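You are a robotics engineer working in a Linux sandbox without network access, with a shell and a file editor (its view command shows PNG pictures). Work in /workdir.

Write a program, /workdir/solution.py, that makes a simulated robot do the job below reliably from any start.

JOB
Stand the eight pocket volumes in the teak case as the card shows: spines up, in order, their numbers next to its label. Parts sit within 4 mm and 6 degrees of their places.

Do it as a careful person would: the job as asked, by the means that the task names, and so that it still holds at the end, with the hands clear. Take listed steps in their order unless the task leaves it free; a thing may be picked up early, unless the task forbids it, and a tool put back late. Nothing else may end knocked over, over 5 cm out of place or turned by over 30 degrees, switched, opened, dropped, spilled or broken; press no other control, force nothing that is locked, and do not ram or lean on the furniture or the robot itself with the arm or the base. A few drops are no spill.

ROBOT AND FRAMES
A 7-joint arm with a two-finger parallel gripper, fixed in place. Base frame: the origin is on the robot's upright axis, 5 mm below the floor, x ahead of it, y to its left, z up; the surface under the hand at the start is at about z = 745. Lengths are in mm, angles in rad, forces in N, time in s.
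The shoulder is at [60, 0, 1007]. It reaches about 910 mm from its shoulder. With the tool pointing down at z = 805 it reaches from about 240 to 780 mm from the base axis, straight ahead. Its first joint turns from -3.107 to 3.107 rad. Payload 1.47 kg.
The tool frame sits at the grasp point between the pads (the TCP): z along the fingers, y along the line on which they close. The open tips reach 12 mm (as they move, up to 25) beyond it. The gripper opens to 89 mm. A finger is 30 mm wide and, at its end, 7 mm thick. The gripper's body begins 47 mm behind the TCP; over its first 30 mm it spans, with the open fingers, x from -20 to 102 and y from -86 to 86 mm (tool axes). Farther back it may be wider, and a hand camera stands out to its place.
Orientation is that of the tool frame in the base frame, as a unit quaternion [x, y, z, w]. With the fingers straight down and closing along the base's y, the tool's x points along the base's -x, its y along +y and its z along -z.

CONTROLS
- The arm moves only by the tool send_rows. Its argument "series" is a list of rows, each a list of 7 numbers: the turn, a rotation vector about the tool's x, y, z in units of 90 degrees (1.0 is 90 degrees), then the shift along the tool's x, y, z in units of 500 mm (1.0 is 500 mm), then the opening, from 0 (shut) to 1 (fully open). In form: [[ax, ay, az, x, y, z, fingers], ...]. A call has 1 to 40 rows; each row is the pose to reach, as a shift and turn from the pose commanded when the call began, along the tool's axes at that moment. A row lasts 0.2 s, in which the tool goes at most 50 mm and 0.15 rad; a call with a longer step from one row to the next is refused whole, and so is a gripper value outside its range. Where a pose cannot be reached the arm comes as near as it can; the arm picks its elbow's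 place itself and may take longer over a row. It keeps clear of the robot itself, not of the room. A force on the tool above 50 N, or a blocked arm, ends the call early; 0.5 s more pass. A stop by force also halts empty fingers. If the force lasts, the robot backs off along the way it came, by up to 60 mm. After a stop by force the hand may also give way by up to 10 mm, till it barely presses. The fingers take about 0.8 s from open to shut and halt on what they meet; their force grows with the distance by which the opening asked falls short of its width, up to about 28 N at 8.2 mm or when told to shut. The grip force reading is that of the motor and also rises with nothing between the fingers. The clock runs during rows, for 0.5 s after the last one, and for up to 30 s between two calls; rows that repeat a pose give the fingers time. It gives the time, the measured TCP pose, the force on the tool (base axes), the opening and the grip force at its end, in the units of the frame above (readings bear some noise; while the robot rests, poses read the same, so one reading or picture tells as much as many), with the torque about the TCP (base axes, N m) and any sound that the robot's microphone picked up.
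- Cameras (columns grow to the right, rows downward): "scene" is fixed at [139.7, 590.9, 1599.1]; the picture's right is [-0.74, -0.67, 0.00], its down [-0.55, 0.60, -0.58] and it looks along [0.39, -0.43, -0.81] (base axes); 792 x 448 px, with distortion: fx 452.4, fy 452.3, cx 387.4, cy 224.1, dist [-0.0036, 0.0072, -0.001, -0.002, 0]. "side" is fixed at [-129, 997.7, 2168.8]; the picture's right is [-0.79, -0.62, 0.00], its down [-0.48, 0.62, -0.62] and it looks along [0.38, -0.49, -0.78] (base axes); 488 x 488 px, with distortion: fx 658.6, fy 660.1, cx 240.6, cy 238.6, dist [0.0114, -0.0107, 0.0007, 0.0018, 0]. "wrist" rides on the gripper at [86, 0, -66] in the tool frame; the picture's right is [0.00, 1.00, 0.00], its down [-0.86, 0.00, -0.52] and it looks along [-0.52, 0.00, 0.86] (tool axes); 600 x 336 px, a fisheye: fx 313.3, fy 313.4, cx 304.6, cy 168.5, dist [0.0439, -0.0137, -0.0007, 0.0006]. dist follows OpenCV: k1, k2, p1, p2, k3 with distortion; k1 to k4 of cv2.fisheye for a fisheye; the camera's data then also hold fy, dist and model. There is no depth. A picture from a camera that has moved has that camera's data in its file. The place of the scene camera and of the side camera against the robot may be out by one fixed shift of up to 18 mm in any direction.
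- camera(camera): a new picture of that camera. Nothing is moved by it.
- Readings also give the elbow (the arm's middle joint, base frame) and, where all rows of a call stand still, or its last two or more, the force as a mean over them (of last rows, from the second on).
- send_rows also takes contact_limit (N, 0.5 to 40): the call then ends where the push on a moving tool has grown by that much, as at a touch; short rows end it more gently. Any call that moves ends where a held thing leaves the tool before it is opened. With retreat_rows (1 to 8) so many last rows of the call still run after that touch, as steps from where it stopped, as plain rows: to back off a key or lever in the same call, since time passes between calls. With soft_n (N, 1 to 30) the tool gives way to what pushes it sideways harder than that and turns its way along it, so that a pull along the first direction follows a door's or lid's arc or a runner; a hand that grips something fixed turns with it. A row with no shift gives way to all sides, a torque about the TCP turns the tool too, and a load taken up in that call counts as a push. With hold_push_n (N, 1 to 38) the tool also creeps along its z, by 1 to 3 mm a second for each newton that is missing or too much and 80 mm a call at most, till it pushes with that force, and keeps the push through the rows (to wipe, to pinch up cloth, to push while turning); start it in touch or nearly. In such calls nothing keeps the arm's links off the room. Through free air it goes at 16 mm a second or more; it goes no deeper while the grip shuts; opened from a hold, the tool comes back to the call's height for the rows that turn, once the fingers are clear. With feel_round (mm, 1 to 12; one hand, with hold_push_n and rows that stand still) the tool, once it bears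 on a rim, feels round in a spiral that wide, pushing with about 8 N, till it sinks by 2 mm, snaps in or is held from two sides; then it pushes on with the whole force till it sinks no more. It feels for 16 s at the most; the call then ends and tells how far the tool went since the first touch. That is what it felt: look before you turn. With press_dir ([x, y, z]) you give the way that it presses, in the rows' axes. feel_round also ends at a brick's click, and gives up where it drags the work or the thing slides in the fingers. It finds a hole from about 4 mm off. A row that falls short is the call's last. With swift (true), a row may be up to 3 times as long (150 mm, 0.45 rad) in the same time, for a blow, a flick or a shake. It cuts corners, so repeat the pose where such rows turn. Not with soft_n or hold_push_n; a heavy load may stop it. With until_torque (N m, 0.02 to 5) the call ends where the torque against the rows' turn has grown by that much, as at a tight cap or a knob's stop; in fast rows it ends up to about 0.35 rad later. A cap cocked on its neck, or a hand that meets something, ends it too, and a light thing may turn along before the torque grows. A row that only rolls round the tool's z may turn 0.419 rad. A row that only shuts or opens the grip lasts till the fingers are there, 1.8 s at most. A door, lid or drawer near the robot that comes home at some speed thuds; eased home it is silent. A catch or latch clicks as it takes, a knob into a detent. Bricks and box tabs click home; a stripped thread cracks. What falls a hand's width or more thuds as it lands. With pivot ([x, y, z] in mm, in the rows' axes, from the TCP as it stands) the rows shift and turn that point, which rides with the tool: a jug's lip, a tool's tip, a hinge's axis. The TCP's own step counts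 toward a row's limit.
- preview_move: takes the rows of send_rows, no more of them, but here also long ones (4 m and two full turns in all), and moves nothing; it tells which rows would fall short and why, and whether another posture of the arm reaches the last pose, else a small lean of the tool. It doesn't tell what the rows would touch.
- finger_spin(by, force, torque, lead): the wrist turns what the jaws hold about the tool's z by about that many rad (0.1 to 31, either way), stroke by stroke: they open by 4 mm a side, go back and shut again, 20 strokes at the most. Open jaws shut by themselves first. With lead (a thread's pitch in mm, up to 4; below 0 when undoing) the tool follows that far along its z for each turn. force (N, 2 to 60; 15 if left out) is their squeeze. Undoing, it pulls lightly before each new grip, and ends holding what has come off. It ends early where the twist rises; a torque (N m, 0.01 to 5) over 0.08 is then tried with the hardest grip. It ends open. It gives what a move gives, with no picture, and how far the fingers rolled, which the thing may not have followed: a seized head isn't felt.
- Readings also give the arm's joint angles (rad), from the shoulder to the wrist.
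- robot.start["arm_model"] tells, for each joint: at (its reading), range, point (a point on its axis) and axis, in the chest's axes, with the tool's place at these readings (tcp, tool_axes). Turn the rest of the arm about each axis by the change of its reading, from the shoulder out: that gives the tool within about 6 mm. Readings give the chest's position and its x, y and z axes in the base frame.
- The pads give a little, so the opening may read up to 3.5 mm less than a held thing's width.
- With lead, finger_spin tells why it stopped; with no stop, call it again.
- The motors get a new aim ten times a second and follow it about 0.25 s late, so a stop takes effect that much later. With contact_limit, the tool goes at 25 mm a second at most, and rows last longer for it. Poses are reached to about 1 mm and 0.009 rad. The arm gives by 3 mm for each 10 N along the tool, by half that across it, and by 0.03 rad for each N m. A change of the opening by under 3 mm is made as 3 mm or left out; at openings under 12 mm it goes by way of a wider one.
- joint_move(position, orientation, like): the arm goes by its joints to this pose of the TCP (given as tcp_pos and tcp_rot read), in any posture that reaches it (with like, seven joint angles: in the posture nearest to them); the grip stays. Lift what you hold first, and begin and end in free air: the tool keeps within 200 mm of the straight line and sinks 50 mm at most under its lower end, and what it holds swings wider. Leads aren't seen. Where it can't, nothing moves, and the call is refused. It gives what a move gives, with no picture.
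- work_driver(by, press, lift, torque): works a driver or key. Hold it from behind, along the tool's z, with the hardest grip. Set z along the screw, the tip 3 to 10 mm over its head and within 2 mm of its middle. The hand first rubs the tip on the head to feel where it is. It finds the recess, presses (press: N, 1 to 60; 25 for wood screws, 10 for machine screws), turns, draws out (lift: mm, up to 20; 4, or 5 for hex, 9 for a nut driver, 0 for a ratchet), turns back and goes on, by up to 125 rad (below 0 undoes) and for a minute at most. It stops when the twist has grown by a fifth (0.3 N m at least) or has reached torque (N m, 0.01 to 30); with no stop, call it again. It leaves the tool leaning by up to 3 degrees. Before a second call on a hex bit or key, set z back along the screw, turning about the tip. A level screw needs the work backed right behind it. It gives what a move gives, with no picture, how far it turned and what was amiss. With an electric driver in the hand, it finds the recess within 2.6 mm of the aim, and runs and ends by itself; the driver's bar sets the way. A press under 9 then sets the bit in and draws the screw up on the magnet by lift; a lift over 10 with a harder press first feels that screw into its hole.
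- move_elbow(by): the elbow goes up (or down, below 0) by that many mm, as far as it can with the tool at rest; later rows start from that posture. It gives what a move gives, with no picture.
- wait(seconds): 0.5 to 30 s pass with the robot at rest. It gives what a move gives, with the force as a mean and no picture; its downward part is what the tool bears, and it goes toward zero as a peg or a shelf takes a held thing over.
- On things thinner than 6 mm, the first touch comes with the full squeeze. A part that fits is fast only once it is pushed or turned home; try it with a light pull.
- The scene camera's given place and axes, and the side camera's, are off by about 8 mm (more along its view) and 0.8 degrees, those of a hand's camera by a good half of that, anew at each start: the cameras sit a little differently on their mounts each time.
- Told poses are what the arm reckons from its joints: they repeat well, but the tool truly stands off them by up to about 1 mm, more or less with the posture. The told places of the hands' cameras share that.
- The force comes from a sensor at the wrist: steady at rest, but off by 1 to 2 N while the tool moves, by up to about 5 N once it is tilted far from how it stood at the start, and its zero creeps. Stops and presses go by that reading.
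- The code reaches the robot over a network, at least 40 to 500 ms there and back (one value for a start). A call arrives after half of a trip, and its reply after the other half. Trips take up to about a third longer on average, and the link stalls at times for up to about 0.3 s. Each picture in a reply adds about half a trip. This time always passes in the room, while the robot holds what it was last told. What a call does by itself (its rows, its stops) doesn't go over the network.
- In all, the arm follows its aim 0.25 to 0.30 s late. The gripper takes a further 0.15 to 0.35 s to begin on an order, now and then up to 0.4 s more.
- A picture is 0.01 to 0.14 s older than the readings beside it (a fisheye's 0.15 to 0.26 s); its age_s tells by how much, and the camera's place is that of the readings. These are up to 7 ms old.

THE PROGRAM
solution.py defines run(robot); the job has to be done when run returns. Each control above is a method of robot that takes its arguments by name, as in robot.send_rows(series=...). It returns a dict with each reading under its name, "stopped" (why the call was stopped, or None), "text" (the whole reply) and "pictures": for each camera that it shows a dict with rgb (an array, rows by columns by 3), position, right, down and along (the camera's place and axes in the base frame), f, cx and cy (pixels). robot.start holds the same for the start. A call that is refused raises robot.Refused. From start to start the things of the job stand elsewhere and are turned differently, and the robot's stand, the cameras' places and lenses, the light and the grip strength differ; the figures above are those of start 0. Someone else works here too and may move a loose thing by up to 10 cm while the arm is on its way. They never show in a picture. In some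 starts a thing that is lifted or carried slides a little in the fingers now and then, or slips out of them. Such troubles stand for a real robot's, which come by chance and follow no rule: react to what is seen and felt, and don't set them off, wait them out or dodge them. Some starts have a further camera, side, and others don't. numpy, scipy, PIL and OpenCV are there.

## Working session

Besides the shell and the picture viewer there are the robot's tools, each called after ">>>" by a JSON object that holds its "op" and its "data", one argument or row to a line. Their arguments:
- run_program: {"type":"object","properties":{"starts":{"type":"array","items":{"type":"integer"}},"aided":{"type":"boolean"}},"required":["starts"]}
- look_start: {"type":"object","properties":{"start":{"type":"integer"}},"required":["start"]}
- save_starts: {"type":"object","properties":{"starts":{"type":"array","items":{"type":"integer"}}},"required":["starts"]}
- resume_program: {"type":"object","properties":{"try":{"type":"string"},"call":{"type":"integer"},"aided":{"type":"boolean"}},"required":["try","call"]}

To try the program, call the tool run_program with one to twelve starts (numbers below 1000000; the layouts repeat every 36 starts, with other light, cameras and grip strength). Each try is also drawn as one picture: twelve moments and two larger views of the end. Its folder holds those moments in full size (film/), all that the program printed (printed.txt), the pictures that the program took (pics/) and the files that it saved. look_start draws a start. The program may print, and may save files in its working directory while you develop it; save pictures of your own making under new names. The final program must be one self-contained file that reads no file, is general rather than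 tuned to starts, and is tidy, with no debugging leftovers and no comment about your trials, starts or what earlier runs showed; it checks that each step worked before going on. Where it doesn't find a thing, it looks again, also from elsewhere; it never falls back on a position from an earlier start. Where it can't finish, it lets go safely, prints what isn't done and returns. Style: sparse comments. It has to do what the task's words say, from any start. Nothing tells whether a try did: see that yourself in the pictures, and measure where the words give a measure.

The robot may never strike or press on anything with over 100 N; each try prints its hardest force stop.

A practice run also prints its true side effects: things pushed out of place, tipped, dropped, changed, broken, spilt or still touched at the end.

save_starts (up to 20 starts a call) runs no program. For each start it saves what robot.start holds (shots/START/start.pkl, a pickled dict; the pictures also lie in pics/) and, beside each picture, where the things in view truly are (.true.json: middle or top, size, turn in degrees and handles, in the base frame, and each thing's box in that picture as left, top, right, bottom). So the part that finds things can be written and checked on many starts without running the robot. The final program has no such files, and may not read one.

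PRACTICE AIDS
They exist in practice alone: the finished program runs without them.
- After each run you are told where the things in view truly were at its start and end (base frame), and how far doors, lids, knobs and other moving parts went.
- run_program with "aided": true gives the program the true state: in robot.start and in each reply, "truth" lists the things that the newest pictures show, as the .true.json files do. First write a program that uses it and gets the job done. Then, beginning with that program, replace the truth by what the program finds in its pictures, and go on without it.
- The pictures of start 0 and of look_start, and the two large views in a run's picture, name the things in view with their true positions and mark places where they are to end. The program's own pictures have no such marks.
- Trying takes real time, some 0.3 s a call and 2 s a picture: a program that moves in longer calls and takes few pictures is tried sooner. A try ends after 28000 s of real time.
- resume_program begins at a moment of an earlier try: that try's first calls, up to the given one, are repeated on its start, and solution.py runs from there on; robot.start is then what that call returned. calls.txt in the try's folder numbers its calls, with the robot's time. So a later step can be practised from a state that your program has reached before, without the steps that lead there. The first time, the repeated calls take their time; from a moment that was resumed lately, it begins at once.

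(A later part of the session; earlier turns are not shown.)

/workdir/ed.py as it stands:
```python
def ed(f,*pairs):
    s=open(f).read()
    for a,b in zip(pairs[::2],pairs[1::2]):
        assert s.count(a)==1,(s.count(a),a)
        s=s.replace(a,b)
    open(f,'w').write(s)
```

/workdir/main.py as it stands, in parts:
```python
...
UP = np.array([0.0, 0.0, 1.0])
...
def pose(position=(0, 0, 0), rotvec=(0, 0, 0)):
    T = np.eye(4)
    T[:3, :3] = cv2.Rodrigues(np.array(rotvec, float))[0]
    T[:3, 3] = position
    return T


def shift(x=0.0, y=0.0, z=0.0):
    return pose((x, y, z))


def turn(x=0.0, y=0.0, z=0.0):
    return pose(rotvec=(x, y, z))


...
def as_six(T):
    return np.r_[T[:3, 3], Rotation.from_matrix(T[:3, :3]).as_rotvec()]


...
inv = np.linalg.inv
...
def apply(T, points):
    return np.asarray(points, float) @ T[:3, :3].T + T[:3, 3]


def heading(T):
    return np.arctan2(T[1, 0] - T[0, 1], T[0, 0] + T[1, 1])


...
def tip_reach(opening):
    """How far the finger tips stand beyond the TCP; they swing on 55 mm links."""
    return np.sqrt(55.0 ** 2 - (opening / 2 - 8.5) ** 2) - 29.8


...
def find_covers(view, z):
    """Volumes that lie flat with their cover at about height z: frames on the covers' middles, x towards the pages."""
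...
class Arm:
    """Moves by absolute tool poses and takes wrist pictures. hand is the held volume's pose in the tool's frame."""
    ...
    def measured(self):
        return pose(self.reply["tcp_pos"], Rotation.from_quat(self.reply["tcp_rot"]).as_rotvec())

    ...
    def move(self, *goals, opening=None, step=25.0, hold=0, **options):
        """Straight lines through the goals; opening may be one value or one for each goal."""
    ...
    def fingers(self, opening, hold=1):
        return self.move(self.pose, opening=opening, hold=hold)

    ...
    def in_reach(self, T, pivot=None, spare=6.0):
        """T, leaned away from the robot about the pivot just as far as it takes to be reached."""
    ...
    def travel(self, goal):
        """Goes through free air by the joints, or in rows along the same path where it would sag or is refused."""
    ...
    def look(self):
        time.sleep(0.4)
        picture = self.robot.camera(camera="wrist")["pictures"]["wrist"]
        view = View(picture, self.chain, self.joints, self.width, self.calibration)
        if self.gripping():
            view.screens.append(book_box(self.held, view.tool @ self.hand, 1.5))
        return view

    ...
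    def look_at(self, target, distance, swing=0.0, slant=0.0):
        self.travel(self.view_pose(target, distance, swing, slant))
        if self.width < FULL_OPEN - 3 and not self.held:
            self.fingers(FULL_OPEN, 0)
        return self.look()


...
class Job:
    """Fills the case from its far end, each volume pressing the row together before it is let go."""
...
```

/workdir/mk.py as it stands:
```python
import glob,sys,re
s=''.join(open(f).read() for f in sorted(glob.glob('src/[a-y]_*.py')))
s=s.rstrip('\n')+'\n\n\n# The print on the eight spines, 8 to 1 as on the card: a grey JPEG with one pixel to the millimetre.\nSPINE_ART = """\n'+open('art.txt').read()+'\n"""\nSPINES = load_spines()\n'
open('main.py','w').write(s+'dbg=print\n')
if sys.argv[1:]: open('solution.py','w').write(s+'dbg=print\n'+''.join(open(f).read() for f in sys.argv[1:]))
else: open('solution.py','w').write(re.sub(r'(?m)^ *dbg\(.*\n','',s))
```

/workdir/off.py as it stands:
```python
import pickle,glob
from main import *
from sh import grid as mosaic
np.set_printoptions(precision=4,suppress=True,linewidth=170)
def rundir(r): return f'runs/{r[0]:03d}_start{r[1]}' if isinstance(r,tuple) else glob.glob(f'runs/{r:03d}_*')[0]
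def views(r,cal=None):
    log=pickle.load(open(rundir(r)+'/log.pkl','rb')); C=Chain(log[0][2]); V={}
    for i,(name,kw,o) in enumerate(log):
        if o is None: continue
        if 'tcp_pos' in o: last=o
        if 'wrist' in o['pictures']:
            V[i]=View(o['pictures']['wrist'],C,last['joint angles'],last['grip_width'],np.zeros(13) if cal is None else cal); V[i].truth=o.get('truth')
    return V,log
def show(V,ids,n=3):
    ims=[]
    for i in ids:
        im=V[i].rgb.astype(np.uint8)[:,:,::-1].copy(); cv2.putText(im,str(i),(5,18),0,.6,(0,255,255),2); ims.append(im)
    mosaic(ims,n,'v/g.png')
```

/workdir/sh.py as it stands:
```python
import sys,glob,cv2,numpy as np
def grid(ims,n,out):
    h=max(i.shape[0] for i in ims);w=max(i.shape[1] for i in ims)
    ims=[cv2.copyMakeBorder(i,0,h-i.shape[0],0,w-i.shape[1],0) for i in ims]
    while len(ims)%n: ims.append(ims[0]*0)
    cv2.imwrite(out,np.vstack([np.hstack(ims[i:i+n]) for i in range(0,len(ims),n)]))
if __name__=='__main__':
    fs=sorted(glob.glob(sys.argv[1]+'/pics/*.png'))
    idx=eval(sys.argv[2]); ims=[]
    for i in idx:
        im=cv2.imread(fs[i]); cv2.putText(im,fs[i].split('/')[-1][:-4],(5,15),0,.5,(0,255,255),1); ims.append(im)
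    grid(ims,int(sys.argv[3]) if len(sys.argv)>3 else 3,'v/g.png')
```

View /workdir/v/g.png

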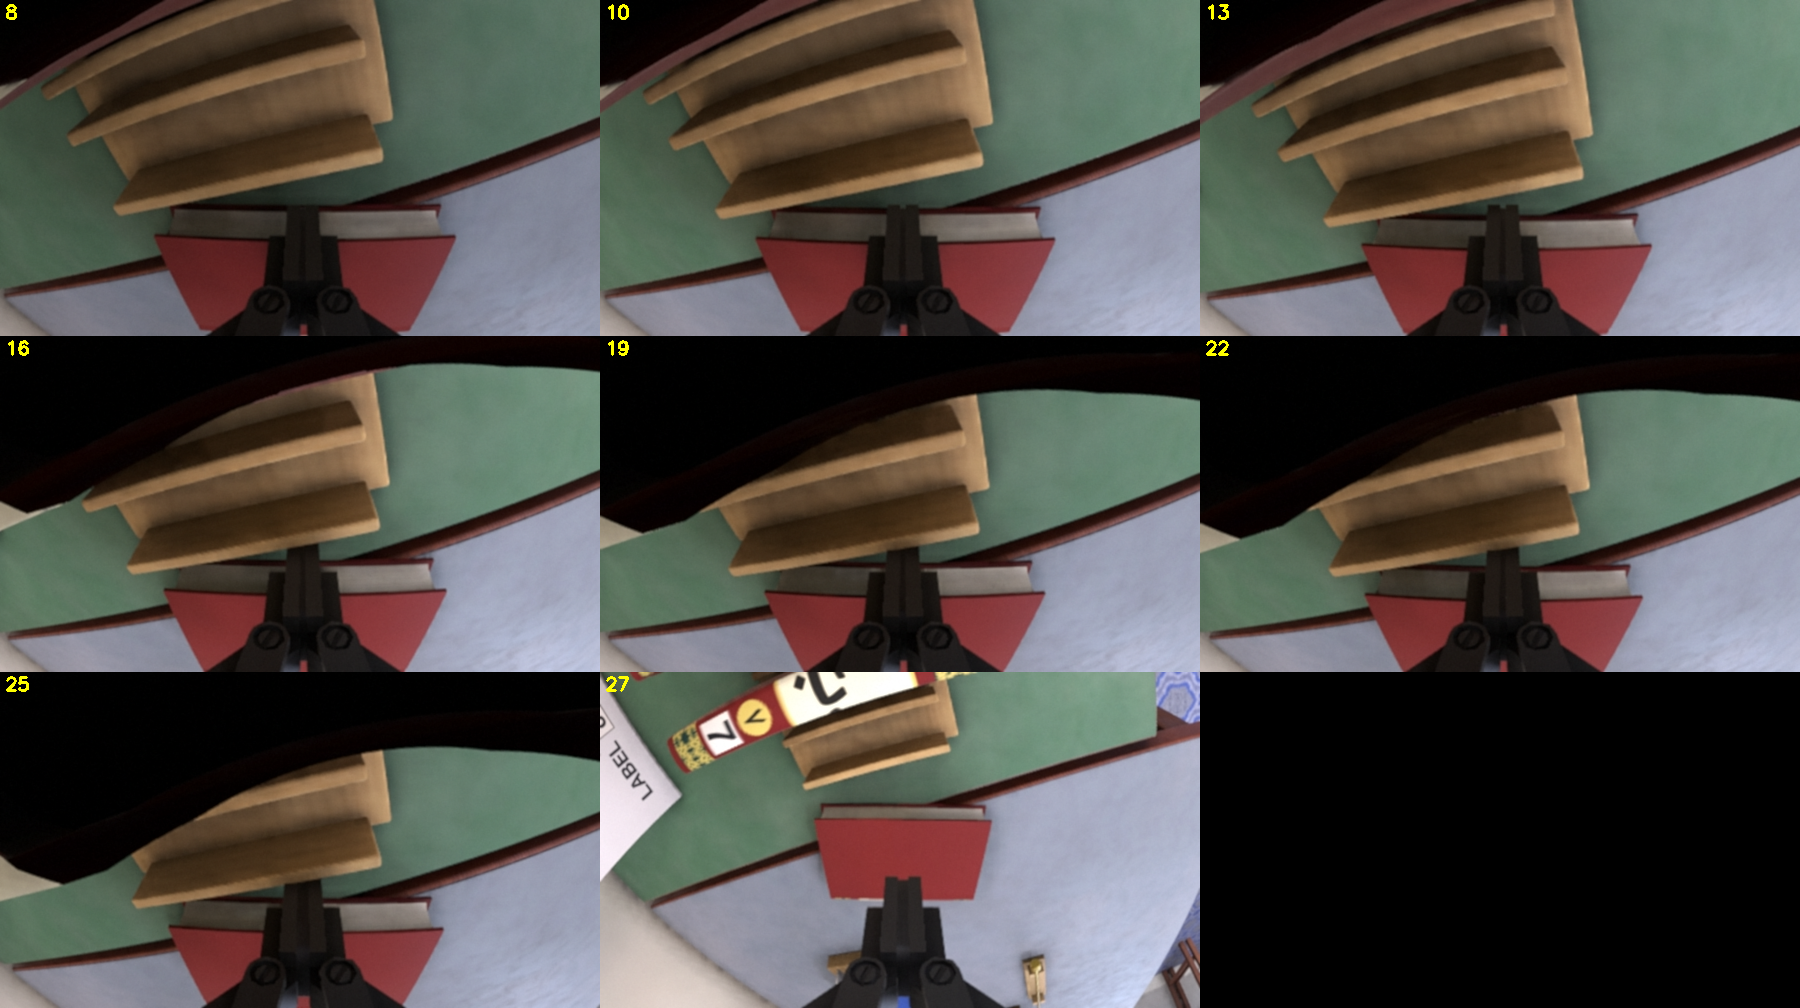

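```bash
cd /workdir && cat > x1.py <<'EOF'

def _run(robot):
    job=Job(robot); arm,scene=job.arm,job.scene
    C=pose((30,749,767),(0,0,np.radians(-66.6)))
    op=50
    T0=arm.in_reach(C@shift(x=-70)@turn(z=np.pi)@turn(x=np.pi)@shift(0,0,-tip_reach(op)),apply(C,(-70,0,0)),12)
    def at(x,z): return pose(C[:3,:3]@(x+70,0,z))@T0
    arm.travel(arm.in_reach(at(10,200))); arm.fingers(op)
    arm.move(at(10,16),step=10)
    arm.move(at(10,-5),step=2,contact_limit=3)
    z0=(arm.measured()-at(10,0))[2,3]; print('touch',z0)
    for dz in (3,6,9,12): arm.move(at(10,z0-dz),hold=2)
    for x in (7,4,1,-2,-6,-10,-20,-60):
        arm.move(at(x,z0-12),step=2,hold=2)
        p=C[:3,:3].T@(arm.measured()-at(0,z0))[:3,3]; F=C[:3,:3].T@arm.reply['mean force']
        print('>',x,p.round(1),F.round(1))
    arm.move(arm.in_reach(shift(z=100)@arm.pose),step=10)
    arm.look()
EOF
python3 mk.py dbg.py x1.py
```

```text
(no output)
```

>>> {"op": "run_program", "data": {
  "starts": [11],
  "aided": true
}}

```text
start 11: the program ran to its end; ended at 41 s after 18 calls; force stops 0; side effects: none; picture: runs/018_start11/film.png
truly, at the start (base frame, mm): teak book case middle [313.0, 411.0, 781.0], turned 63.0 degrees; pocket volume middle [30.0, 749.0, 754.0], turned 143.0 degrees; pocket volume middle [135.0, 618.0, 802.0], turned 128.0 degrees; pocket volume middle [168.0, 575.0, 802.0], turned -52.0 degrees; pocket volume middle [201.0, 532.0, 802.0], turned -52.0 degrees; pocket volume middle [486.0, 295.0, 802.0], turned -60.0 degrees; pocket volume middle [513.0, 248.0, 802.0], turned 120.0 degrees; pocket volume middle [540.0, 202.0, 802.0], turned -60.0 degrees; pocket volume middle [566.0, 155.0, 802.0], turned -60.0 degrees; sorting stand middle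 [152.0, 596.0, 760.0], turned -52.0 degrees
truly, at the end (base frame, mm): teak book case middle [313.0, 411.0, 781.0], turned 63.0 degrees; pocket volume middle [24.0, 796.0, 754.0], turned 146.0 degrees; pocket volume middle [135.0, 618.0, 802.0], turned 128.0 degrees; pocket volume middle [168.0, 575.0, 802.0], turned -52.0 degrees; pocket volume middle [201.0, 532.0, 802.0], turned -52.0 degrees; pocket volume middle [486.0, 295.0, 802.0], turned -60.0 degrees; pocket volume middle [513.0, 248.0, 802.0], turned 120.0 degrees; pocket volume middle [540.0, 202.0, 802.0], turned -60.0 degrees; pocket volume middle [566.0, 155.0, 802.0], turned -60.0 degrees; blue guide board middle [-60.0, 989.0, 794.0], turned -45.0 degrees; green guide board middle [-38.0, 1010.0, 794.0], turned -45.0 degrees; white guide board middle [-17.0, 1031.0, 794.0], turned -45.0 degrees; sorting stand middle [152.0, 596.0, 760.0], turned -52.0 degrees; slotted stand middle [-95.0, 1066.0, 752.0], turned -45.0 degrees; brass drawer rod middle [-325.0, 950.0, 763.0], turned -45.0 degrees; pink guide board middle [-173.0, 1102.0, 794.0], turned -45.0 degrees
```

```bash
cd /workdir && cut -c1-130 runs/018_start11/out.txt | head -9;  grep -E '^>|CRASH|Err' runs/018_start11/out.txt
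```

```text
#1 join t2.4 [34.3,731.0,987.7] F[0.1,-0.1,0.2] T[-0.02,0.03,0.0] g89.0/0.0 
#2 send t4.1 [34.4,730.7,988.1] F[-0.1,-0.3,0.2] T[0.04,0.03,0.01] g49.9/0.0 
#3 send t8.6 [34.4,730.6,803.9] F[0.0,-0.1,0.5] T[-0.02,0.03,0.0] g49.9/0.0 
#4 send t10.4 [34.3,730.7,797.3] F[0.0,0.1,0.4] T[-0.05,0.01,0.0] g49.9/0.2 stopped in row 6: the force on the tool changed by as 
touch 9.603327021377481
#5 send t11.7 [34.5,730.7,797.2] F[0.1,-1.5,4.5] T[-0.14,0.05,0.03] g49.9/0.3 
#6 send t13.0 [33.9,730.7,796.5] F[-0.6,-3.5,7.3] T[-0.23,0.16,0.07] g50.6/1.6 
#7 send t14.3 [32.8,730.4,795.8] F[-1.5,-3.9,9.3] T[-0.31,0.27,0.1] g50.9/2.4 
#8 send t15.6 [30.3,730.7,794.2] F[-3.3,-5.2,11.4] T[-0.32,0.27,0.05] g51.5/3.5 
> 7 [ 6.7  1.2 -6.6] [ 1.3 -0.6  5.9]
> 4 [ 3.9  0.7 -6.4] [ 2.2 -0.2  6.5]
> 1 [ 1.   2.  -7.9] [1.8 0.4 6.7]
> -2 [-1.9  1.6 -6.8] [ 2.1 -0.   6.2]
> -6 [-6.   1.9 -6.9] [1.7 0.3 6.6]
> -10 [-10.2   1.2  -6.9] [ 1.9 -0.   6.4]
> -20 [-19.9   1.1  -6.8] [ 1.9 -0.1  6.2]
> -60 [-59.1   1.1  -6.9] [ 3.5 -0.9  7. ]
```

```bash
cd /workdir && python3 -c "
from off import *
V,log=views(16); W,_=views(18); V[99]=W[max(W)]
for i in (14,25,99):
    for T in find_covers(V[i],767): print(i,T[:3,3].round(1),np.degrees(heading(T)).round(1))
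show(V,[14,25,99],3)
"; tail -19 runs/018_start11/out.txt | grep '^#' | cut -c1-120
```

```text
cover [138.  92.] 0.86
cover [135.  90.] 0.83
cover [143. 101.] 0.74
#8 send t15.6 [30.3,730.7,794.2] F[-3.3,-5.2,11.4] T[-0.32,0.27,0.05] g51.5/3.5 
#9 send t18.0 [34.4,734.1,790.7] F[-0.0,-1.4,5.9] T[-0.09,-0.1,-0.04] g46.7/1.9 
#10 send t20.4 [32.8,736.5,790.9] F[0.7,-2.1,6.5] T[-0.1,0.01,-0.07] g46.1/1.3 
#11 send t22.5 [32.9,739.7,789.4] F[1.1,-1.5,6.7] T[-0.06,0.0,-0.02] g55.0/0.0 
#12 send t24.6 [31.4,742.2,790.5] F[0.8,-1.9,6.2] T[-0.13,-0.17,-0.06] g47.4/1.9 
#13 send t26.8 [30.0,746.0,790.4] F[0.9,-1.4,6.7] T[-0.12,0.0,-0.02] g49.6/0.2 
#14 send t29.2 [27.7,749.6,790.4] F[0.8,-1.8,6.4] T[-0.05,-0.05,-0.03] g48.0/1.3 
#15 send t31.8 [23.8,758.5,790.5] F[0.7,-1.8,6.2] T[-0.13,-0.09,-0.04] g48.0/0.5 
#16 send t37.1 [8.2,794.5,790.4] F[0.5,-3.6,7.0] T[-0.14,-0.12,-0.05] g48.0/1.5 
#17 send t40.0 [7.4,794.4,885.6] F[0.1,0.1,-0.3] T[-0.02,0.03,-0.01] g49.6/0.1 
#18 camera
```

View /workdir/v/g.png

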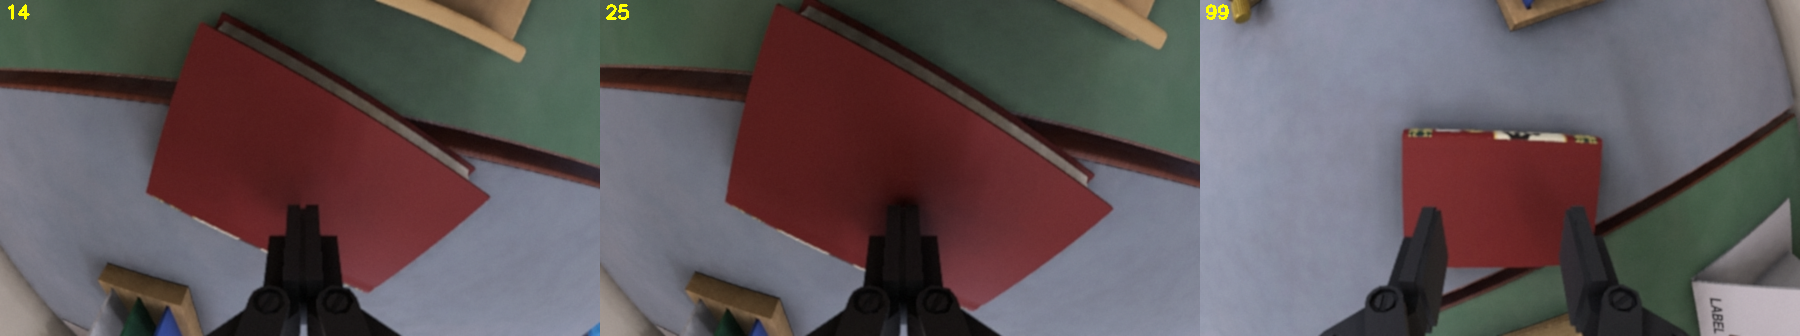

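```bash
cd /workdir && cat > x1.py <<'EOF'

def _run(robot):
    job=Job(robot); arm,scene=job.arm,job.scene
    C=pose((30,749,767),(0,0,np.radians(-66.6)))
    op=40
    def at(x,z): 
        P=C@shift(x+51.5,0,z)
        return arm.in_reach(P@turn(z=np.pi)@turn(x=np.pi)@shift(-15,0,-tip_reach(op)),P[:3,3],8)
    arm.travel(at(3,200)); arm.fingers(op)
    arm.move(at(3,25),step=10)
    arm.move(at(3,-14),step=3,contact_limit=5)
    arm.move(*[at(x,-14) for x in np.linspace(0,-65,6)],step=4,contact_limit=10)
    arm.move(at(-55,0),at(-55,160),step=10)
    v=arm.look_at(apply(C,(-65,0,0)),240,0,0.2)
    for T in find_covers(v,767): print(T[:3,3].round(1),np.degrees(heading(T)).round(1))
EOF
python3 mk.py dbg.py x1.py
```

```text
(no output)
```

>>> {"op": "run_program", "data": {
  "starts": [11],
  "aided": true
}}

```text
start 11: the program ran to its end; ended at 25 s after 9 calls; force stops 0; side effects: none; picture: runs/019_start11/film.png
truly, at the start (base frame, mm): teak book case middle [313.0, 411.0, 781.0], turned 63.0 degrees; pocket volume middle [30.0, 749.0, 754.0], turned 143.0 degrees; pocket volume middle [135.0, 618.0, 802.0], turned 128.0 degrees; pocket volume middle [168.0, 575.0, 802.0], turned -52.0 degrees; pocket volume middle [201.0, 532.0, 802.0], turned -52.0 degrees; pocket volume middle [486.0, 295.0, 802.0], turned -60.0 degrees; pocket volume middle [513.0, 248.0, 802.0], turned 120.0 degrees; pocket volume middle [540.0, 202.0, 802.0], turned -60.0 degrees; pocket volume middle [566.0, 155.0, 802.0], turned -60.0 degrees; sorting stand middle [152.0, 596.0, 760.0], turned -52.0 degrees
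truly, at the end (base frame, mm): teak book case middle [313.0, 411.0, 781.0], turned 63.0 degrees; pocket volume middle [4.0, 809.0, 754.0], turned -2.0 degrees; pocket volume middle [135.0, 618.0, 802.0], turned 128.0 degrees; pocket volume middle [168.0, 575.0, 802.0], turned -52.0 degrees; pocket volume middle [201.0, 532.0, 802.0], turned -52.0 degrees; pocket volume middle [486.0, 295.0, 802.0], turned -60.0 degrees; pocket volume middle [513.0, 248.0, 802.0], turned 120.0 degrees; pocket volume middle [540.0, 202.0, 802.0], turned -60.0 degrees; pocket volume middle [566.0, 155.0, 802.0], turned -60.0 degrees; blue guide board middle [-60.0, 989.0, 794.0], turned -45.0 degrees; green guide board middle [-38.0, 1010.0, 794.0], turned -45.0 degrees; white guide board middle [-17.0, 1031.0, 794.0], turned -45.0 degrees; sorting stand middle [152.0, 596.0, 760.0], turned -52.0 degrees; slotted stand middle [-95.0, 1066.0, 752.0], turned -45.0 degrees; brass drawer rod middle [-325.0, 950.0, 763.0], turned -45.0 degrees; pink guide board middle [-173.0, 1102.0, 794.0], turned -45.0 degrees
```

```bash
cd /workdir && cut -c1-130 runs/019_start11/out.txt
```

```text
#1 join t2.4 [57.9,684.2,990.5] F[-0.1,0.4,-0.3] T[-0.04,0.0,0.0] g89.0/0.0 
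#2 send t4.1 [57.2,683.9,990.6] F[0.2,-0.1,0.1] T[0.01,0.02,0.01] g40.0/0.0 
#3 send t8.4 [57.5,684.7,815.9] F[-0.2,-0.1,0.2] T[0.01,-0.02,0.01] g40.0/0.1 
#4 send t11.7 [57.8,685.4,777.0] F[0.0,0.0,0.0] T[0.0,0.0,0.01] g40.0/0.1 
#5 send t16.4 [30.4,744.7,775.2] F[-0.1,-1.0,0.6] T[0.03,-0.04,-0.02] g40.0/0.0 
#6 send t20.8 [34.7,734.1,948.2] F[-0.1,0.3,0.2] T[-0.07,0.01,0.0] g40.0/0.1 
#7 join t22.1 [5.6,789.0,909.5] F[-0.1,-0.2,0.6] T[-0.02,0.01,-0.01] g40.0/0.2 
#8 send t24.0 [5.5,789.1,909.9] F[0.0,0.2,0.2] T[-0.08,0.02,0.0] g89.0/0.1 
#9 camera
cover [143.  98.] 0.95
[  3.1 810.2 767. ] 113.4
```

```bash
cd /workdir && cat > x2.py <<'EOF'

def _run(robot):
    job=Job(robot); arm,scene=job.arm,job.scene
    t=26; d=3; lam=0.1
    E=pose((4,809,767),(0,0,np.radians(-66.6)))@shift(x=51.5)
    def tool(x,z):
        P=E@shift(x,0,z)
        return P@turn(y=lam)@turn(x=np.pi)@shift(15,0,-tip_reach(0))
    T0=arm.in_reach(tool(-d,-5),apply(E,(-d,0,-5)),6)
    print('lean',as_six(inv(tool(-d,-5))@T0).round(2))
    def at(x,z): return pose(E[:3,:3]@(x+d,0,z+5))@T0
    arm.travel(arm.in_reach(at(-d,150))); arm.fingers(0)
    arm.move(at(-d,12),step=10)
    arm.move(at(-d,-5),step=2,contact_limit=3)
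    z0=(arm.measured()-at(-d,0))[2,3]; print('touch',z0)
    def say(a):
        p=E[:3,:3].T@(apply(arm.measured(),(-15,0,tip_reach(0)))-apply(E,(0,0,z0-t))); F=E[:3,:3].T@arm.reply['mean force']
        print('>',a,p.round(1),F.round(1),arm.width)
    for dz in (3,6,9,12): arm.move(at(-d,z0-dz),hold=2); say(dz)
    arm.look()
    for a in np.radians(np.arange(8,90,8)):
        r=t-12*np.interp(a,(0.2,0.7,1.4),(1,0.3,0.15))
        arm.move(at(r*np.sin(a)-d*np.cos(a),z0-t+r*np.cos(a)+d*np.sin(a)),step=2,hold=2)
        say(round(np.degrees(a)))
        if round(np.degrees(a))%24==8: arm.look()
    arm.move(pose(E[:3,:3]@(4,0,10))@arm.pose,arm.in_reach(pose(E[:3,:3]@(4,0,140))@arm.pose),step=10)
    arm.look()
EOF
python3 mk.py dbg.py x2.py
```

```text
(no output)
```

>>> {"op": "resume_program", "data": {
  "try": "019_start11",
  "call": 9
}}

```text
start 11: the program ran to its end; ended at 25 s after 0 calls; force stops 0; side effects: none; picture: runs/020_start11/film.png
truly, at the start (base frame, mm): teak book case middle [313.0, 411.0, 781.0], turned 63.0 degrees; pocket volume middle [30.0, 749.0, 754.0], turned 143.0 degrees; pocket volume middle [135.0, 618.0, 802.0], turned 128.0 degrees; pocket volume middle [168.0, 575.0, 802.0], turned -52.0 degrees; pocket volume middle [201.0, 532.0, 802.0], turned -52.0 degrees; pocket volume middle [486.0, 295.0, 802.0], turned -60.0 degrees; pocket volume middle [513.0, 248.0, 802.0], turned 120.0 degrees; pocket volume middle [540.0, 202.0, 802.0], turned -60.0 degrees; pocket volume middle [566.0, 155.0, 802.0], turned -60.0 degrees; sorting stand middle [152.0, 596.0, 760.0], turned -52.0 degrees
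truly, at the end (base frame, mm): teak book case middle [313.0, 411.0, 781.0], turned 63.0 degrees; pocket volume middle [4.0, 809.0, 754.0], turned -2.0 degrees; pocket volume middle [135.0, 618.0, 802.0], turned 128.0 degrees; pocket volume middle [168.0, 575.0, 802.0], turned -52.0 degrees; pocket volume middle [201.0, 532.0, 802.0], turned -52.0 degrees; pocket volume middle [486.0, 295.0, 802.0], turned -60.0 degrees; pocket volume middle [513.0, 248.0, 802.0], turned 120.0 degrees; pocket volume middle [540.0, 202.0, 802.0], turned -60.0 degrees; pocket volume middle [566.0, 155.0, 802.0], turned -60.0 degrees; blue guide board middle [-60.0, 989.0, 794.0], turned -45.0 degrees; green guide board middle [-38.0, 1010.0, 794.0], turned -45.0 degrees; white guide board middle [-17.0, 1031.0, 794.0], turned -45.0 degrees; sorting stand middle [152.0, 596.0, 760.0], turned -52.0 degrees; slotted stand middle [-95.0, 1066.0, 752.0], turned -45.0 degrees; brass drawer rod middle [-325.0, 950.0, 763.0], turned -45.0 degrees; pink guide board middle [-173.0, 1102.0, 794.0], turned -45.0 degrees
```

```bash
cd /workdir && ls runs | tail -2; grep -vE '^#' runs/020_*/out.txt
```

```text
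019_start11
020_start11
CRASH Traceback (most recent call last):
  File "solution.py", line 1271, in run
    _run(spy)
    ~~~~^^^^^
  File "solution.py", line 1279, in _run
    job=Job(robot); arm,scene=job.arm,job.scene
  File "solution.py", line 859, in __init__
    self.scene = Scene(self.arm, robot.start)
                 ~~~~~^^^^^^^^^^^^^^^^^^^^^^^
  File "solution.py", line 693, in __init__
    eye, along = (np.array(start["pictures"]["scene"][key]) for key in ("position", "along"))
    ^^^^^^^^^^
  File "solution.py", line 693, in <genexpr>
    eye, along = (np.array(start["pictures"]["scene"][key]) for key in ("position", "along"))
                           ~~~~~~~~~~~~~~~~~^^^^^^^^^
KeyError: 'scene'
```

```bash
cd /workdir && sed -i 's/job=Job(robot); arm,scene=job.arm,job.scene/arm=Arm(robot)/' x2.py && python3 mk.py dbg.py x2.py
```

```text
(no output)
```

>>> {"op": "resume_program", "data": {
  "try": "019_start11",
  "call": 9
}}

```text
start 11: the program ran to its end; ended at 66 s after 26 calls; force stops 0; side effects: none; picture: runs/021_start11/film.png
truly, at the start (base frame, mm): teak book case middle [313.0, 411.0, 781.0], turned 63.0 degrees; pocket volume middle [30.0, 749.0, 754.0], turned 143.0 degrees; pocket volume middle [135.0, 618.0, 802.0], turned 128.0 degrees; pocket volume middle [168.0, 575.0, 802.0], turned -52.0 degrees; pocket volume middle [201.0, 532.0, 802.0], turned -52.0 degrees; pocket volume middle [486.0, 295.0, 802.0], turned -60.0 degrees; pocket volume middle [513.0, 248.0, 802.0], turned 120.0 degrees; pocket volume middle [540.0, 202.0, 802.0], turned -60.0 degrees; pocket volume middle [566.0, 155.0, 802.0], turned -60.0 degrees; sorting stand middle [152.0, 596.0, 760.0], turned -52.0 degrees
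truly, at the end (base frame, mm): teak book case middle [313.0, 411.0, 781.0], turned 63.0 degrees; pocket volume middle [4.0, 811.0, 754.0], turned -56.0 degrees; pocket volume middle [135.0, 618.0, 802.0], turned 128.0 degrees; pocket volume middle [168.0, 575.0, 802.0], turned -52.0 degrees; pocket volume middle [201.0, 532.0, 802.0], turned -52.0 degrees; pocket volume middle [486.0, 295.0, 802.0], turned -60.0 degrees; pocket volume middle [513.0, 248.0, 802.0], turned 120.0 degrees; pocket volume middle [540.0, 202.0, 802.0], turned -60.0 degrees; pocket volume middle [566.0, 155.0, 802.0], turned -60.0 degrees; sorting stand middle [152.0, 596.0, 760.0], turned -52.0 degrees; blue guide board middle [-60.0, 989.0, 794.0], turned -45.0 degrees; green guide board middle [-38.0, 1010.0, 794.0], turned -45.0 degrees; white guide board middle [-17.0, 1031.0, 794.0], turned -45.0 degrees; slotted stand middle [-95.0, 1066.0, 752.0], turned -45.0 degrees; brass drawer rod middle [-325.0, 950.0, 763.0], turned -45.0 degrees; picture card middle [480.0, 701.0, 873.0], turned -43.0 degrees
```

```bash
cd /workdir && grep -vE '^#' runs/021_*/out.txt
```

```text
lean [ 0.91  0.32  0.58  0.01 -0.04 -0.  ]
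touch -0.25060999068853107
> 3 [-3.5 -0.  26. ] [ 2.5 -0.7  3.9] 0.0
> 6 [-3.5 -0.  26. ] [ 2.7 -0.8  6.7] 0.0
> 9 [-4.   0.1 26.1] [ 5.1 -1.8 10.5] 0.0
> 12 [-5.2  0.6 25.8] [ 6.  -2.1 13.5] 0.0
> 8 [-5.2  0.6 25.9] [ 0.7 -1.5 11.6] 0.0
> 16 [-3.1  0.5 25.7] [-3.5  0.2  8.6] 0.0
> 24 [ 4.4  0.2 17.1] [-0.4  0.2 -0.1] 0.0
> 32 [ 8.1  0.5 18.7] [-0.4  0.1  0.1] 0.0
> 40 [12.2 -0.5 18.9] [-0.2  0.4  0.2] 0.0
> 48 [14.4  0.4 17.3] [-0.2  0.1  0.2] 0.0
> 56 [17.6  0.7 14.7] [0.  0.  0.4] 0.0
> 64 [19.4  0.2 12.4] [-0.1  0.1  0.1] 0.0
> 72 [21.9  0.8 10.1] [-0.1 -0.1  0.4] 0.0
> 80 [22.9  0.4  7.1] [-0.4 -0.1  0.3] 0.0
> 88 [24.3  0.3  3.5] [-0.1  0.2  0.7] 0.0
```

```bash
cd /workdir && cat > x2.py <<'EOF'

def _run(robot):
    arm=Arm(robot)
    t=26; d=4; lam=0.17
    E=pose((4,809,767),(0,0,np.radians(-66.6)))@shift(x=51.5)
    def tool(x,z):
        P=E@shift(x,0,z)
        return P@turn(y=lam)@turn(x=np.pi)@shift(15,0,-tip_reach(0))
    T0=arm.in_reach(tool(-d,-25),apply(E,(-d,0,-25)),6)
    print('lean',as_six(inv(tool(-d,-25))@T0).round(2))
    def at(x,z): return pose(E[:3,:3]@(x+d,0,z+25))@T0
    arm.travel(arm.in_reach(at(-d,150))); arm.fingers(0)
    arm.move(at(-d,12),step=10)
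    arm.move(at(-d,-5),step=2,contact_limit=3)
    z0=(arm.measured()-at(-d,0))[2,3]; print('touch',z0)
    def say(a):
        p=E[:3,:3].T@(apply(arm.measured(),(-15,0,tip_reach(0)))-apply(E,(0,0,z0-t))); F=E[:3,:3].T@arm.reply.get('mean force',arm.reply['ft_force'])
        print('>',a,p.round(1),F.round(1),arm.width,arm.reply['stopped'])
    down=(T0[:3,:3].T@-UP).tolist()
    for f,dx in ((10,0),(20,1),(30,1),(30,2),(30,2),(30,2),(30,2),(26,1),(22,2),(17,2),(12,2),(8,3),(5,3),(4,3),(3,2),(3,2)):
        arm.move(pose(E[:3,0]*dx)@arm.pose,step=1,hold=4,hold_push_n=f,press_dir=down); say((f,dx))
        if f in (22,8,4): arm.look()
    arm.move(pose(E[:3,:3]@(4,0,10))@arm.pose,arm.in_reach(pose(E[:3,:3]@(4,0,140))@arm.pose),step=10)
    arm.look()
EOF
python3 mk.py dbg.py x2.py
```

```text
(no output)
```

>>> {"op": "resume_program", "data": {
  "try": "019_start11",
  "call": 9
}}

```text
start 11: the program ran to its end; ended at 75 s after 25 calls; force stops 0; side effects: none; picture: runs/022_start11/film.png
truly, at the start (base frame, mm): teak book case middle [313.0, 411.0, 781.0], turned 63.0 degrees; pocket volume middle [30.0, 749.0, 754.0], turned 143.0 degrees; pocket volume middle [135.0, 618.0, 802.0], turned 128.0 degrees; pocket volume middle [168.0, 575.0, 802.0], turned -52.0 degrees; pocket volume middle [201.0, 532.0, 802.0], turned -52.0 degrees; pocket volume middle [486.0, 295.0, 802.0], turned -60.0 degrees; pocket volume middle [513.0, 248.0, 802.0], turned 120.0 degrees; pocket volume middle [540.0, 202.0, 802.0], turned -60.0 degrees; pocket volume middle [566.0, 155.0, 802.0], turned -60.0 degrees; sorting stand middle [152.0, 596.0, 760.0], turned -52.0 degrees
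truly, at the end (base frame, mm): teak book case middle [313.0, 411.0, 781.0], turned 63.0 degrees; pocket volume middle [2.0, 818.0, 754.0], turned -66.0 degrees; pocket volume middle [135.0, 618.0, 802.0], turned 128.0 degrees; pocket volume middle [168.0, 575.0, 802.0], turned -52.0 degrees; pocket volume middle [201.0, 532.0, 802.0], turned -52.0 degrees; pocket volume middle [486.0, 295.0, 802.0], turned -60.0 degrees; pocket volume middle [513.0, 248.0, 802.0], turned 120.0 degrees; pocket volume middle [540.0, 202.0, 802.0], turned -60.0 degrees; pocket volume middle [566.0, 155.0, 802.0], turned -60.0 degrees; sorting stand middle [152.0, 596.0, 760.0], turned -52.0 degrees; blue guide board middle [-60.0, 989.0, 794.0], turned -45.0 degrees; green guide board middle [-38.0, 1010.0, 794.0], turned -45.0 degrees; white guide board middle [-17.0, 1031.0, 794.0], turned -45.0 degrees; slotted stand middle [-95.0, 1066.0, 752.0], turned -45.0 degrees; brass drawer rod middle [-325.0, 950.0, 763.0], turned -45.0 degrees; rod cradle middle [-311.0, 936.0, 754.0], turned -45.0 degrees
```

```bash
cd /workdir && grep -vE '^#' runs/022_*/out.txt | cut -c1-150
```

```text
lean [ 0.  0.  0. -0. -0. -0.]
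touch 0.1522613411701741
> (10, 0) [-5.2  0.5 25.8] [ 3.8 -1.2  7.8] 0.0 None
> (20, 1) [-6.8  1.2 25.8] [ 7.5 -3.5 17.5] 0.0 None
> (30, 1) [-8.   1.7 25.9] [11.7 -5.3 28.9] 0.0 None
> (30, 2) [-8.   1.7 26. ] [ 8.2 -4.3 29.3] 0.0 None
> (30, 2) [-8.   1.7 26. ] [ 3.8 -3.8 29.3] 0.0 None
> (30, 2) [-7.9  1.6 26. ] [-0.2 -2.6 29.3] 0.0 None
> (30, 2) [-7.6  1.9 26.3] [-4.2 -2.3 29.1] 0.0 stopped in row 7: the arm was blocked; the commanded pose is now the measured one
> (26, 1) [-13.1   4.   26.1] [ 6.3 -2.4 18.4] 0.0 None
> (22, 2) [-13.1   4.1  26.1] [ 5.  -2.8 21.4] 0.0 None
> (17, 2) [-12.    4.   25.6] [-1.5 -0.2 17.2] 0.0 None
> (12, 2) [-1.7  1.7  9.6] [-1.9  0.4  7.2] 0.0 None
> (8, 3) [-1.6  2.   6.1] [ 0.5 -1.4  7.3] 0.0 None
> (5, 3) [-0.4  2.1  6.4] [-3.2  0.3  5.1] 0.0 None
> (4, 3) [3.3 1.8 6.4] [-2.8  0.2  4. ] 0.0 None
> (3, 2) [5.4 1.8 6.2] [-2.6 -0.2  3.7] 0.0 None
> (3, 2) [8.5 1.5 6.4] [-2.3 -0.   3.5] 0.0 None
```

```bash
cd /workdir && python3 - <<'EOF'
s=open('x2.py').read()
a=s.index('    for f,dx in'); b=s.index('    arm.move(pose(E[:3,:3]@(4,0,10))')
s=s[:a]+'''    side=0
    for f in (8,16,23):
        arm.move(pose(E[:3,:2]@np.broadcast_to(side,2))@arm.pose,step=1,hold=6,hold_push_n=f,press_dir=down); say(f)
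        side=0.35*np.array(arm.reply['ft_force'])@E[:3,:2]
    start=arm.measured()
    for k in range(30):
        x,_,z=(arm.measured()-start)[:3,3]@E[:3,:3]
        a=max(np.arcsin(np.clip(x/t,0,0.7)),np.arccos(np.clip((t+z-0.7*d)/t,0,1))*(z<-3))
        f=float(np.interp(a,(0.25,0.5,0.7,1.0),(23,14,9,5)))
        if z<7.5-t: break
        arm.move(pose(E[:3,0]*1.3)@arm.pose,step=1,hold=4,hold_push_n=f,press_dir=down); say((round(np.degrees(a)),round(f)))
        if k%3==2: arm.look()
'''+s[b:]
open('x2.py','w').write(s)
EOF
python3 mk.py dbg.py x2.py
```

```text
(no output)
```

>>> {"op": "resume_program", "data": {
  "try": "019_start11",
  "call": 9
}}

```text
start 11: the program ran to its end; ended at 79 s after 29 calls; force stops 0; side effects: none; picture: runs/023_start11/film.png
truly, at the start (base frame, mm): teak book case middle [313.0, 411.0, 781.0], turned 63.0 degrees; pocket volume middle [30.0, 749.0, 754.0], turned 143.0 degrees; pocket volume middle [135.0, 618.0, 802.0], turned 128.0 degrees; pocket volume middle [168.0, 575.0, 802.0], turned -52.0 degrees; pocket volume middle [201.0, 532.0, 802.0], turned -52.0 degrees; pocket volume middle [486.0, 295.0, 802.0], turned -60.0 degrees; pocket volume middle [513.0, 248.0, 802.0], turned 120.0 degrees; pocket volume middle [540.0, 202.0, 802.0], turned -60.0 degrees; pocket volume middle [566.0, 155.0, 802.0], turned -60.0 degrees; sorting stand middle [152.0, 596.0, 760.0], turned -52.0 degrees
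truly, at the end (base frame, mm): teak book case middle [313.0, 411.0, 781.0], turned 63.0 degrees; pocket volume middle [5.0, 807.0, 754.0], turned 113.0 degrees; pocket volume middle [135.0, 618.0, 802.0], turned 128.0 degrees; pocket volume middle [168.0, 575.0, 802.0], turned -52.0 degrees; pocket volume middle [201.0, 532.0, 802.0], turned -52.0 degrees; pocket volume middle [486.0, 295.0, 802.0], turned -60.0 degrees; pocket volume middle [513.0, 248.0, 802.0], turned 120.0 degrees; pocket volume middle [540.0, 202.0, 802.0], turned -60.0 degrees; pocket volume middle [566.0, 155.0, 802.0], turned -60.0 degrees; sorting stand middle [152.0, 596.0, 760.0], turned -52.0 degrees; blue guide board middle [-60.0, 989.0, 794.0], turned -45.0 degrees; green guide board middle [-38.0, 1010.0, 794.0], turned -45.0 degrees; white guide board middle [-17.0, 1031.0, 794.0], turned -45.0 degrees; slotted stand middle [-95.0, 1066.0, 752.0], turned -45.0 degrees; brass drawer rod middle [-325.0, 950.0, 763.0], turned -45.0 degrees; rod cradle middle [-311.0, 936.0, 754.0], turned -45.0 degrees
```

```bash
cd /workdir && grep -vE '^#' runs/023_*/out.txt | cut -c1-150; python3 -c "
from off import *
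V,log=views(23); print(list(V)); show(V,list(V)[-6:],3)"
```

```text
lean [ 0.  0.  0. -0. -0. -0.]
touch 0.1522613411701741
> 8 [-4.7  0.3 25.9] [ 3.  -1.2  6.6] 0.0 None
> 16 [-5.6  0.7 25.9] [ 6.4 -2.2 15.6] 0.0 None
> 23 [-5.6  0.5 26. ] [ 6.  -2.2 22.5] 0.0 None
> (0, 23) [-5.7  0.6 25.9] [ 3.4 -1.7 22.3] 0.0 None
> (0, 23) [-5.6  0.6 26. ] [ 2.  -2.  22.9] 0.0 None
> (0, 23) [-5.6  0.6 25.9] [-0.6 -1.1 22.3] 0.0 None
> (0, 23) [-5.6  0.6 26. ] [-2.9 -0.2 22.5] 0.0 None
> (0, 23) [-5.7  0.8 26. ] [-4.9 -0.7 22.7] 0.0 None
> (1, 23) [-4.   0.9 26.1] [-4.7 -0.6 23.1] 0.0 None
> (4, 23) [-1.4  0.8 25.6] [-2.  -1.3 23.3] 0.0 None
> (10, 23) [-0.1  0.7 25.5] [-2.9 -0.6 22.5] 0.0 None
> (13, 23) [ 0.2  0.7 25.5] [-3.1 -1.2 23. ] 0.0 None
> (14, 23) [ 2.2  0.7 25.1] [-3.2 -1.  22.7] 0.0 None
> (18, 20) [ 5.9  0.5 24.5] [ 0.3 -1.4 21.5] 0.0 None
> (27, 15) [12.2  0.7 22. ] [ 4.4 -1.  15.8] 0.0 None
> (43, 8) [16.2  0.9 19.2] [3.3 0.1 8.1] 0.0 None
> (49, 7) [18.4 -1.5  7.7] [-0.3  0.3  0.9] 0.0 None
> (78, 5) [19.  -1.6  3.6] [ 2.3 -0.9  5. ] 0.0 None
[0, 11, 15, 19, 23, 27, 29]
```

```bash
cd /workdir && python3 - <<'EOF'
s=open('x2.py').read()
a=s.index('    for k in range(30)'); b=s.index('    arm.move(pose(E[:3,:3]@(4,0,10))')
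s=s[:a]+'''    for k in range(30):
        x,_,z=(arm.measured()-start)[:3,3]@E[:3,:3]
        if x>0.55*t: break
        f=float(np.interp(x/t,(0.25,0.5),(23,15)))
        arm.move(pose(E[:3,0]*1.3)@arm.pose,step=1,hold=4,hold_push_n=f,press_dir=down); say((round(x),round(f)))
    for k in range(30):
        x,_,z=(arm.measured()-start)[:3,3]@E[:3,:3]
        if z<6.5-t: break
        arm.move(pose(E[:3,:3]@(-1,0,-1.2))@arm.pose,step=1,hold=2); say(k)
        if k%2: arm.look()
'''+s[b:]
s=s.replace("    arm=Arm(robot)\n","""    arm=Arm(robot)
    def arrived(reply,goal):
        arm.reply=reply; arm.pose=arm.measured() if reply['stopped'] else goal
        return not reply['stopped']
    arm.arrived=arrived
""")
open('x2.py','w').write(s)
EOF
python3 mk.py dbg.py x2.py
```

```text
(no output)
```

>>> {"op": "resume_program", "data": {
  "try": "019_start11",
  "call": 9
}}

```text
start 11: the program ran to its end; ended at 125 s after 66 calls; force stops 0; side effects: none; picture: runs/024_start11/film.png
truly, at the start (base frame, mm): teak book case middle [313.0, 411.0, 781.0], turned 63.0 degrees; pocket volume middle [30.0, 749.0, 754.0], turned 143.0 degrees; pocket volume middle [135.0, 618.0, 802.0], turned 128.0 degrees; pocket volume middle [168.0, 575.0, 802.0], turned -52.0 degrees; pocket volume middle [201.0, 532.0, 802.0], turned -52.0 degrees; pocket volume middle [486.0, 295.0, 802.0], turned -60.0 degrees; pocket volume middle [513.0, 248.0, 802.0], turned 120.0 degrees; pocket volume middle [540.0, 202.0, 802.0], turned -60.0 degrees; pocket volume middle [566.0, 155.0, 802.0], turned -60.0 degrees; sorting stand middle [152.0, 596.0, 760.0], turned -52.0 degrees
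truly, at the end (base frame, mm): teak book case middle [313.0, 411.0, 781.0], turned 63.0 degrees; pocket volume middle [-6.0, 836.0, 754.0], turned -57.0 degrees; pocket volume middle [135.0, 618.0, 802.0], turned 128.0 degrees; pocket volume middle [168.0, 575.0, 802.0], turned -52.0 degrees; pocket volume middle [201.0, 532.0, 802.0], turned -52.0 degrees; pocket volume middle [486.0, 295.0, 802.0], turned -60.0 degrees; pocket volume middle [513.0, 248.0, 802.0], turned 120.0 degrees; pocket volume middle [540.0, 202.0, 802.0], turned -60.0 degrees; pocket volume middle [566.0, 155.0, 802.0], turned -60.0 degrees; sorting stand middle [152.0, 596.0, 760.0], turned -52.0 degrees; blue guide board middle [-60.0, 989.0, 794.0], turned -45.0 degrees; green guide board middle [-38.0, 1010.0, 794.0], turned -45.0 degrees; white guide board middle [-17.0, 1031.0, 794.0], turned -45.0 degrees; slotted stand middle [-95.0, 1066.0, 752.0], turned -45.0 degrees; brass drawer rod middle [-325.0, 950.0, 763.0], turned -45.0 degrees; pink guide board middle [-173.0, 1102.0, 794.0], turned -45.0 degrees
```

```bash
cd /workdir && grep -vE '^#' runs/024_*/out.txt | cut -c1-150 | tail -n +11; python3 -c "
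from off import *
V,log=views(24); print(list(V)); show(V,list(V)[-6:],3)"
```

```text
> (0, 23) [-4.   0.8 25.8] [-4.6 -0.6 23.4] 0.0 None
> (2, 23) [-1.   0.7 25.7] [-2.  -1.3 23.8] 0.0 None
> (5, 23) [-0.4  0.7 25.5] [-2.6 -1.1 22.7] 0.0 None
> (5, 23) [ 0.3  0.6 25.4] [-3.5 -1.2 22.4] 0.0 None
> (6, 23) [ 1.6  0.8 25.2] [-3.4 -1.2 23.1] 0.0 None
> (8, 22) [ 5.1  0.7 25. ] [-0.4 -0.9 22.5] 0.0 None
> (11, 18) [11.9  0.8 22.1] [ 4.2 -1.3 18.1] 0.0 None
> 0 [ 8.9  0.7 23.4] [ 3.  -1.7 19.2] 0.0 None
> 1 [ 5.9  0.5 24.8] [ 0.3 -1.1 19.4] 0.0 None
> 2 [ 3.7  0.8 24.9] [-1.5 -1.1 20.2] 0.0 None
> 3 [ 1.4  0.7 25.3] [-3.4 -0.1 20.3] 0.0 None
> 4 [-0.1  0.8 25.6] [-2.8 -0.5 22.7] 0.0 None
> 5 [-0.4  0.8 25.6] [-1.9 -0.6 23.8] 0.0 None
> 6 [-2.5  0.7 25.8] [-3.2 -0.9 24.3] 0.0 None
> 7 [-5.3  1.  26.1] [-6.1 -0.2 24.7] 0.0 None
> 8 [-5.4  1.  26.1] [-2.9 -1.6 26.5] 0.0 None
> 9 [-5.4  1.  26. ] [ 1.6 -3.2 29.1] 0.0 None
> 10 [-5.4  1.  26.1] [ 5.3 -3.4 31.5] 0.0 None
> 11 [-5.4  1.  26.1] [ 9.  -4.7 33.9] 0.0 None
> 12 [-5.5  1.  26. ] [14.5 -6.6 37.2] 0.0 None
> 13 [-10.8   3.9  26.1] [ 1.3  0.1 32.6] 0.0 stopped in row 4: the arm was blocked; the commanded pose is now the measured one
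> 14 [-12.2   4.2  26.2] [ 2.  -0.5  3.9] 0.0 None
> 15 [-12.8   4.4  26.2] [2.7 0.2 5. ] 0.0 None
> 16 [-13.7   4.6  26. ] [ 3.  -0.3  6.2] 0.0 None
> 17 [-15.    4.7  26.2] [ 4.1 -0.6  7. ] 0.0 None
> 18 [-16.2   5.   26. ] [ 4.5 -1.1  8.8] 0.0 None
> 19 [-17.5   5.4  26.2] [ 4.8 -1.1  9.9] 0.0 None
> 20 [-19.9   6.   26.2] [ 2.6 -0.4 10. ] 0.0 None
> 21 [-20.5   6.   26. ] [ 5.1 -0.3 11.7] 0.0 None
> 22 [-21.4   6.   26.1] [ 5.8 -0.8 12.4] 0.0 None
> 23 [-22.7   6.4  26.2] [ 6.9 -1.  14.5] 0.0 None
> 24 [-24.2   6.3  26.2] [ 7.  -1.3 16. ] 0.0 None
> 25 [-25.3   6.6  26.2] [ 8.1 -1.3 17. ] 0.0 None
> 26 [-26.5   6.8  26.1] [ 8.1 -1.4 17.4] 0.0 None
> 27 [-29.8   7.1  25.9] [ 2.3  0.2 16.9] 0.0 None
> 28 [-29.8   7.1  25.9] [ 7.5 -0.8 19.1] 0.0 None
> 29 [-33.3   7.3  26.2] [ 2.5 -0.2 19.2] 0.0 None
[0, 22, 25, 28, 31, 34, 37, 40, 43, 46, 49, 52, 55, 58, 61, 64, 66]
```

```bash
cd /workdir && python3 - <<'EOF'
from ed import ed
ed('x2.py',"(-1,0,-1.2)","(-0.6*(z<-0.3*t),0,-1.2)","""    for k in range(30):
        x,_,z=(arm.measured()-start)[:3,3]@E[:3,:3]
        if z<6.5-t""","""    for k in range(12):
        x,_,z=(arm.measured()-start)[:3,3]@E[:3,:3]
        if z<6.5-t""")
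EOF
python3 mk.py dbg.py x2.py
```

```text
(no output)
```

>>> {"op": "resume_program", "data": {
  "try": "019_start11",
  "call": 9
}}

```text
start 11: the program ran to its end; ended at 93 s after 39 calls; force stops 0; side effects: none; picture: runs/025_start11/film.png
truly, at the start (base frame, mm): teak book case middle [313.0, 411.0, 781.0], turned 63.0 degrees; pocket volume middle [30.0, 749.0, 754.0], turned 143.0 degrees; pocket volume middle [135.0, 618.0, 802.0], turned 128.0 degrees; pocket volume middle [168.0, 575.0, 802.0], turned -52.0 degrees; pocket volume middle [201.0, 532.0, 802.0], turned -52.0 degrees; pocket volume middle [486.0, 295.0, 802.0], turned -60.0 degrees; pocket volume middle [513.0, 248.0, 802.0], turned 120.0 degrees; pocket volume middle [540.0, 202.0, 802.0], turned -60.0 degrees; pocket volume middle [566.0, 155.0, 802.0], turned -60.0 degrees; sorting stand middle [152.0, 596.0, 760.0], turned -52.0 degrees
truly, at the end (base frame, mm): teak book case middle [313.0, 411.0, 781.0], turned 63.0 degrees; pocket volume middle [6.0, 806.0, 754.0], turned -51.0 degrees; pocket volume middle [135.0, 618.0, 802.0], turned 128.0 degrees; pocket volume middle [168.0, 575.0, 802.0], turned -52.0 degrees; pocket volume middle [201.0, 532.0, 802.0], turned -52.0 degrees; pocket volume middle [486.0, 295.0, 802.0], turned -60.0 degrees; pocket volume middle [513.0, 248.0, 802.0], turned 120.0 degrees; pocket volume middle [540.0, 202.0, 802.0], turned -60.0 degrees; pocket volume middle [566.0, 155.0, 802.0], turned -60.0 degrees; sorting stand middle [152.0, 596.0, 760.0], turned -52.0 degrees; blue guide board middle [-60.0, 989.0, 794.0], turned -45.0 degrees; green guide board middle [-38.0, 1010.0, 794.0], turned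 -45.0 degrees; white guide board middle [-17.0, 1031.0, 794.0], turned -45.0 degrees; slotted stand middle [-95.0, 1066.0, 752.0], turned -45.0 degrees; brass drawer rod middle [-325.0, 950.0, 763.0], turned -45.0 degrees; rod cradle middle [-311.0, 936.0, 754.0], turned -45.0 degrees
```

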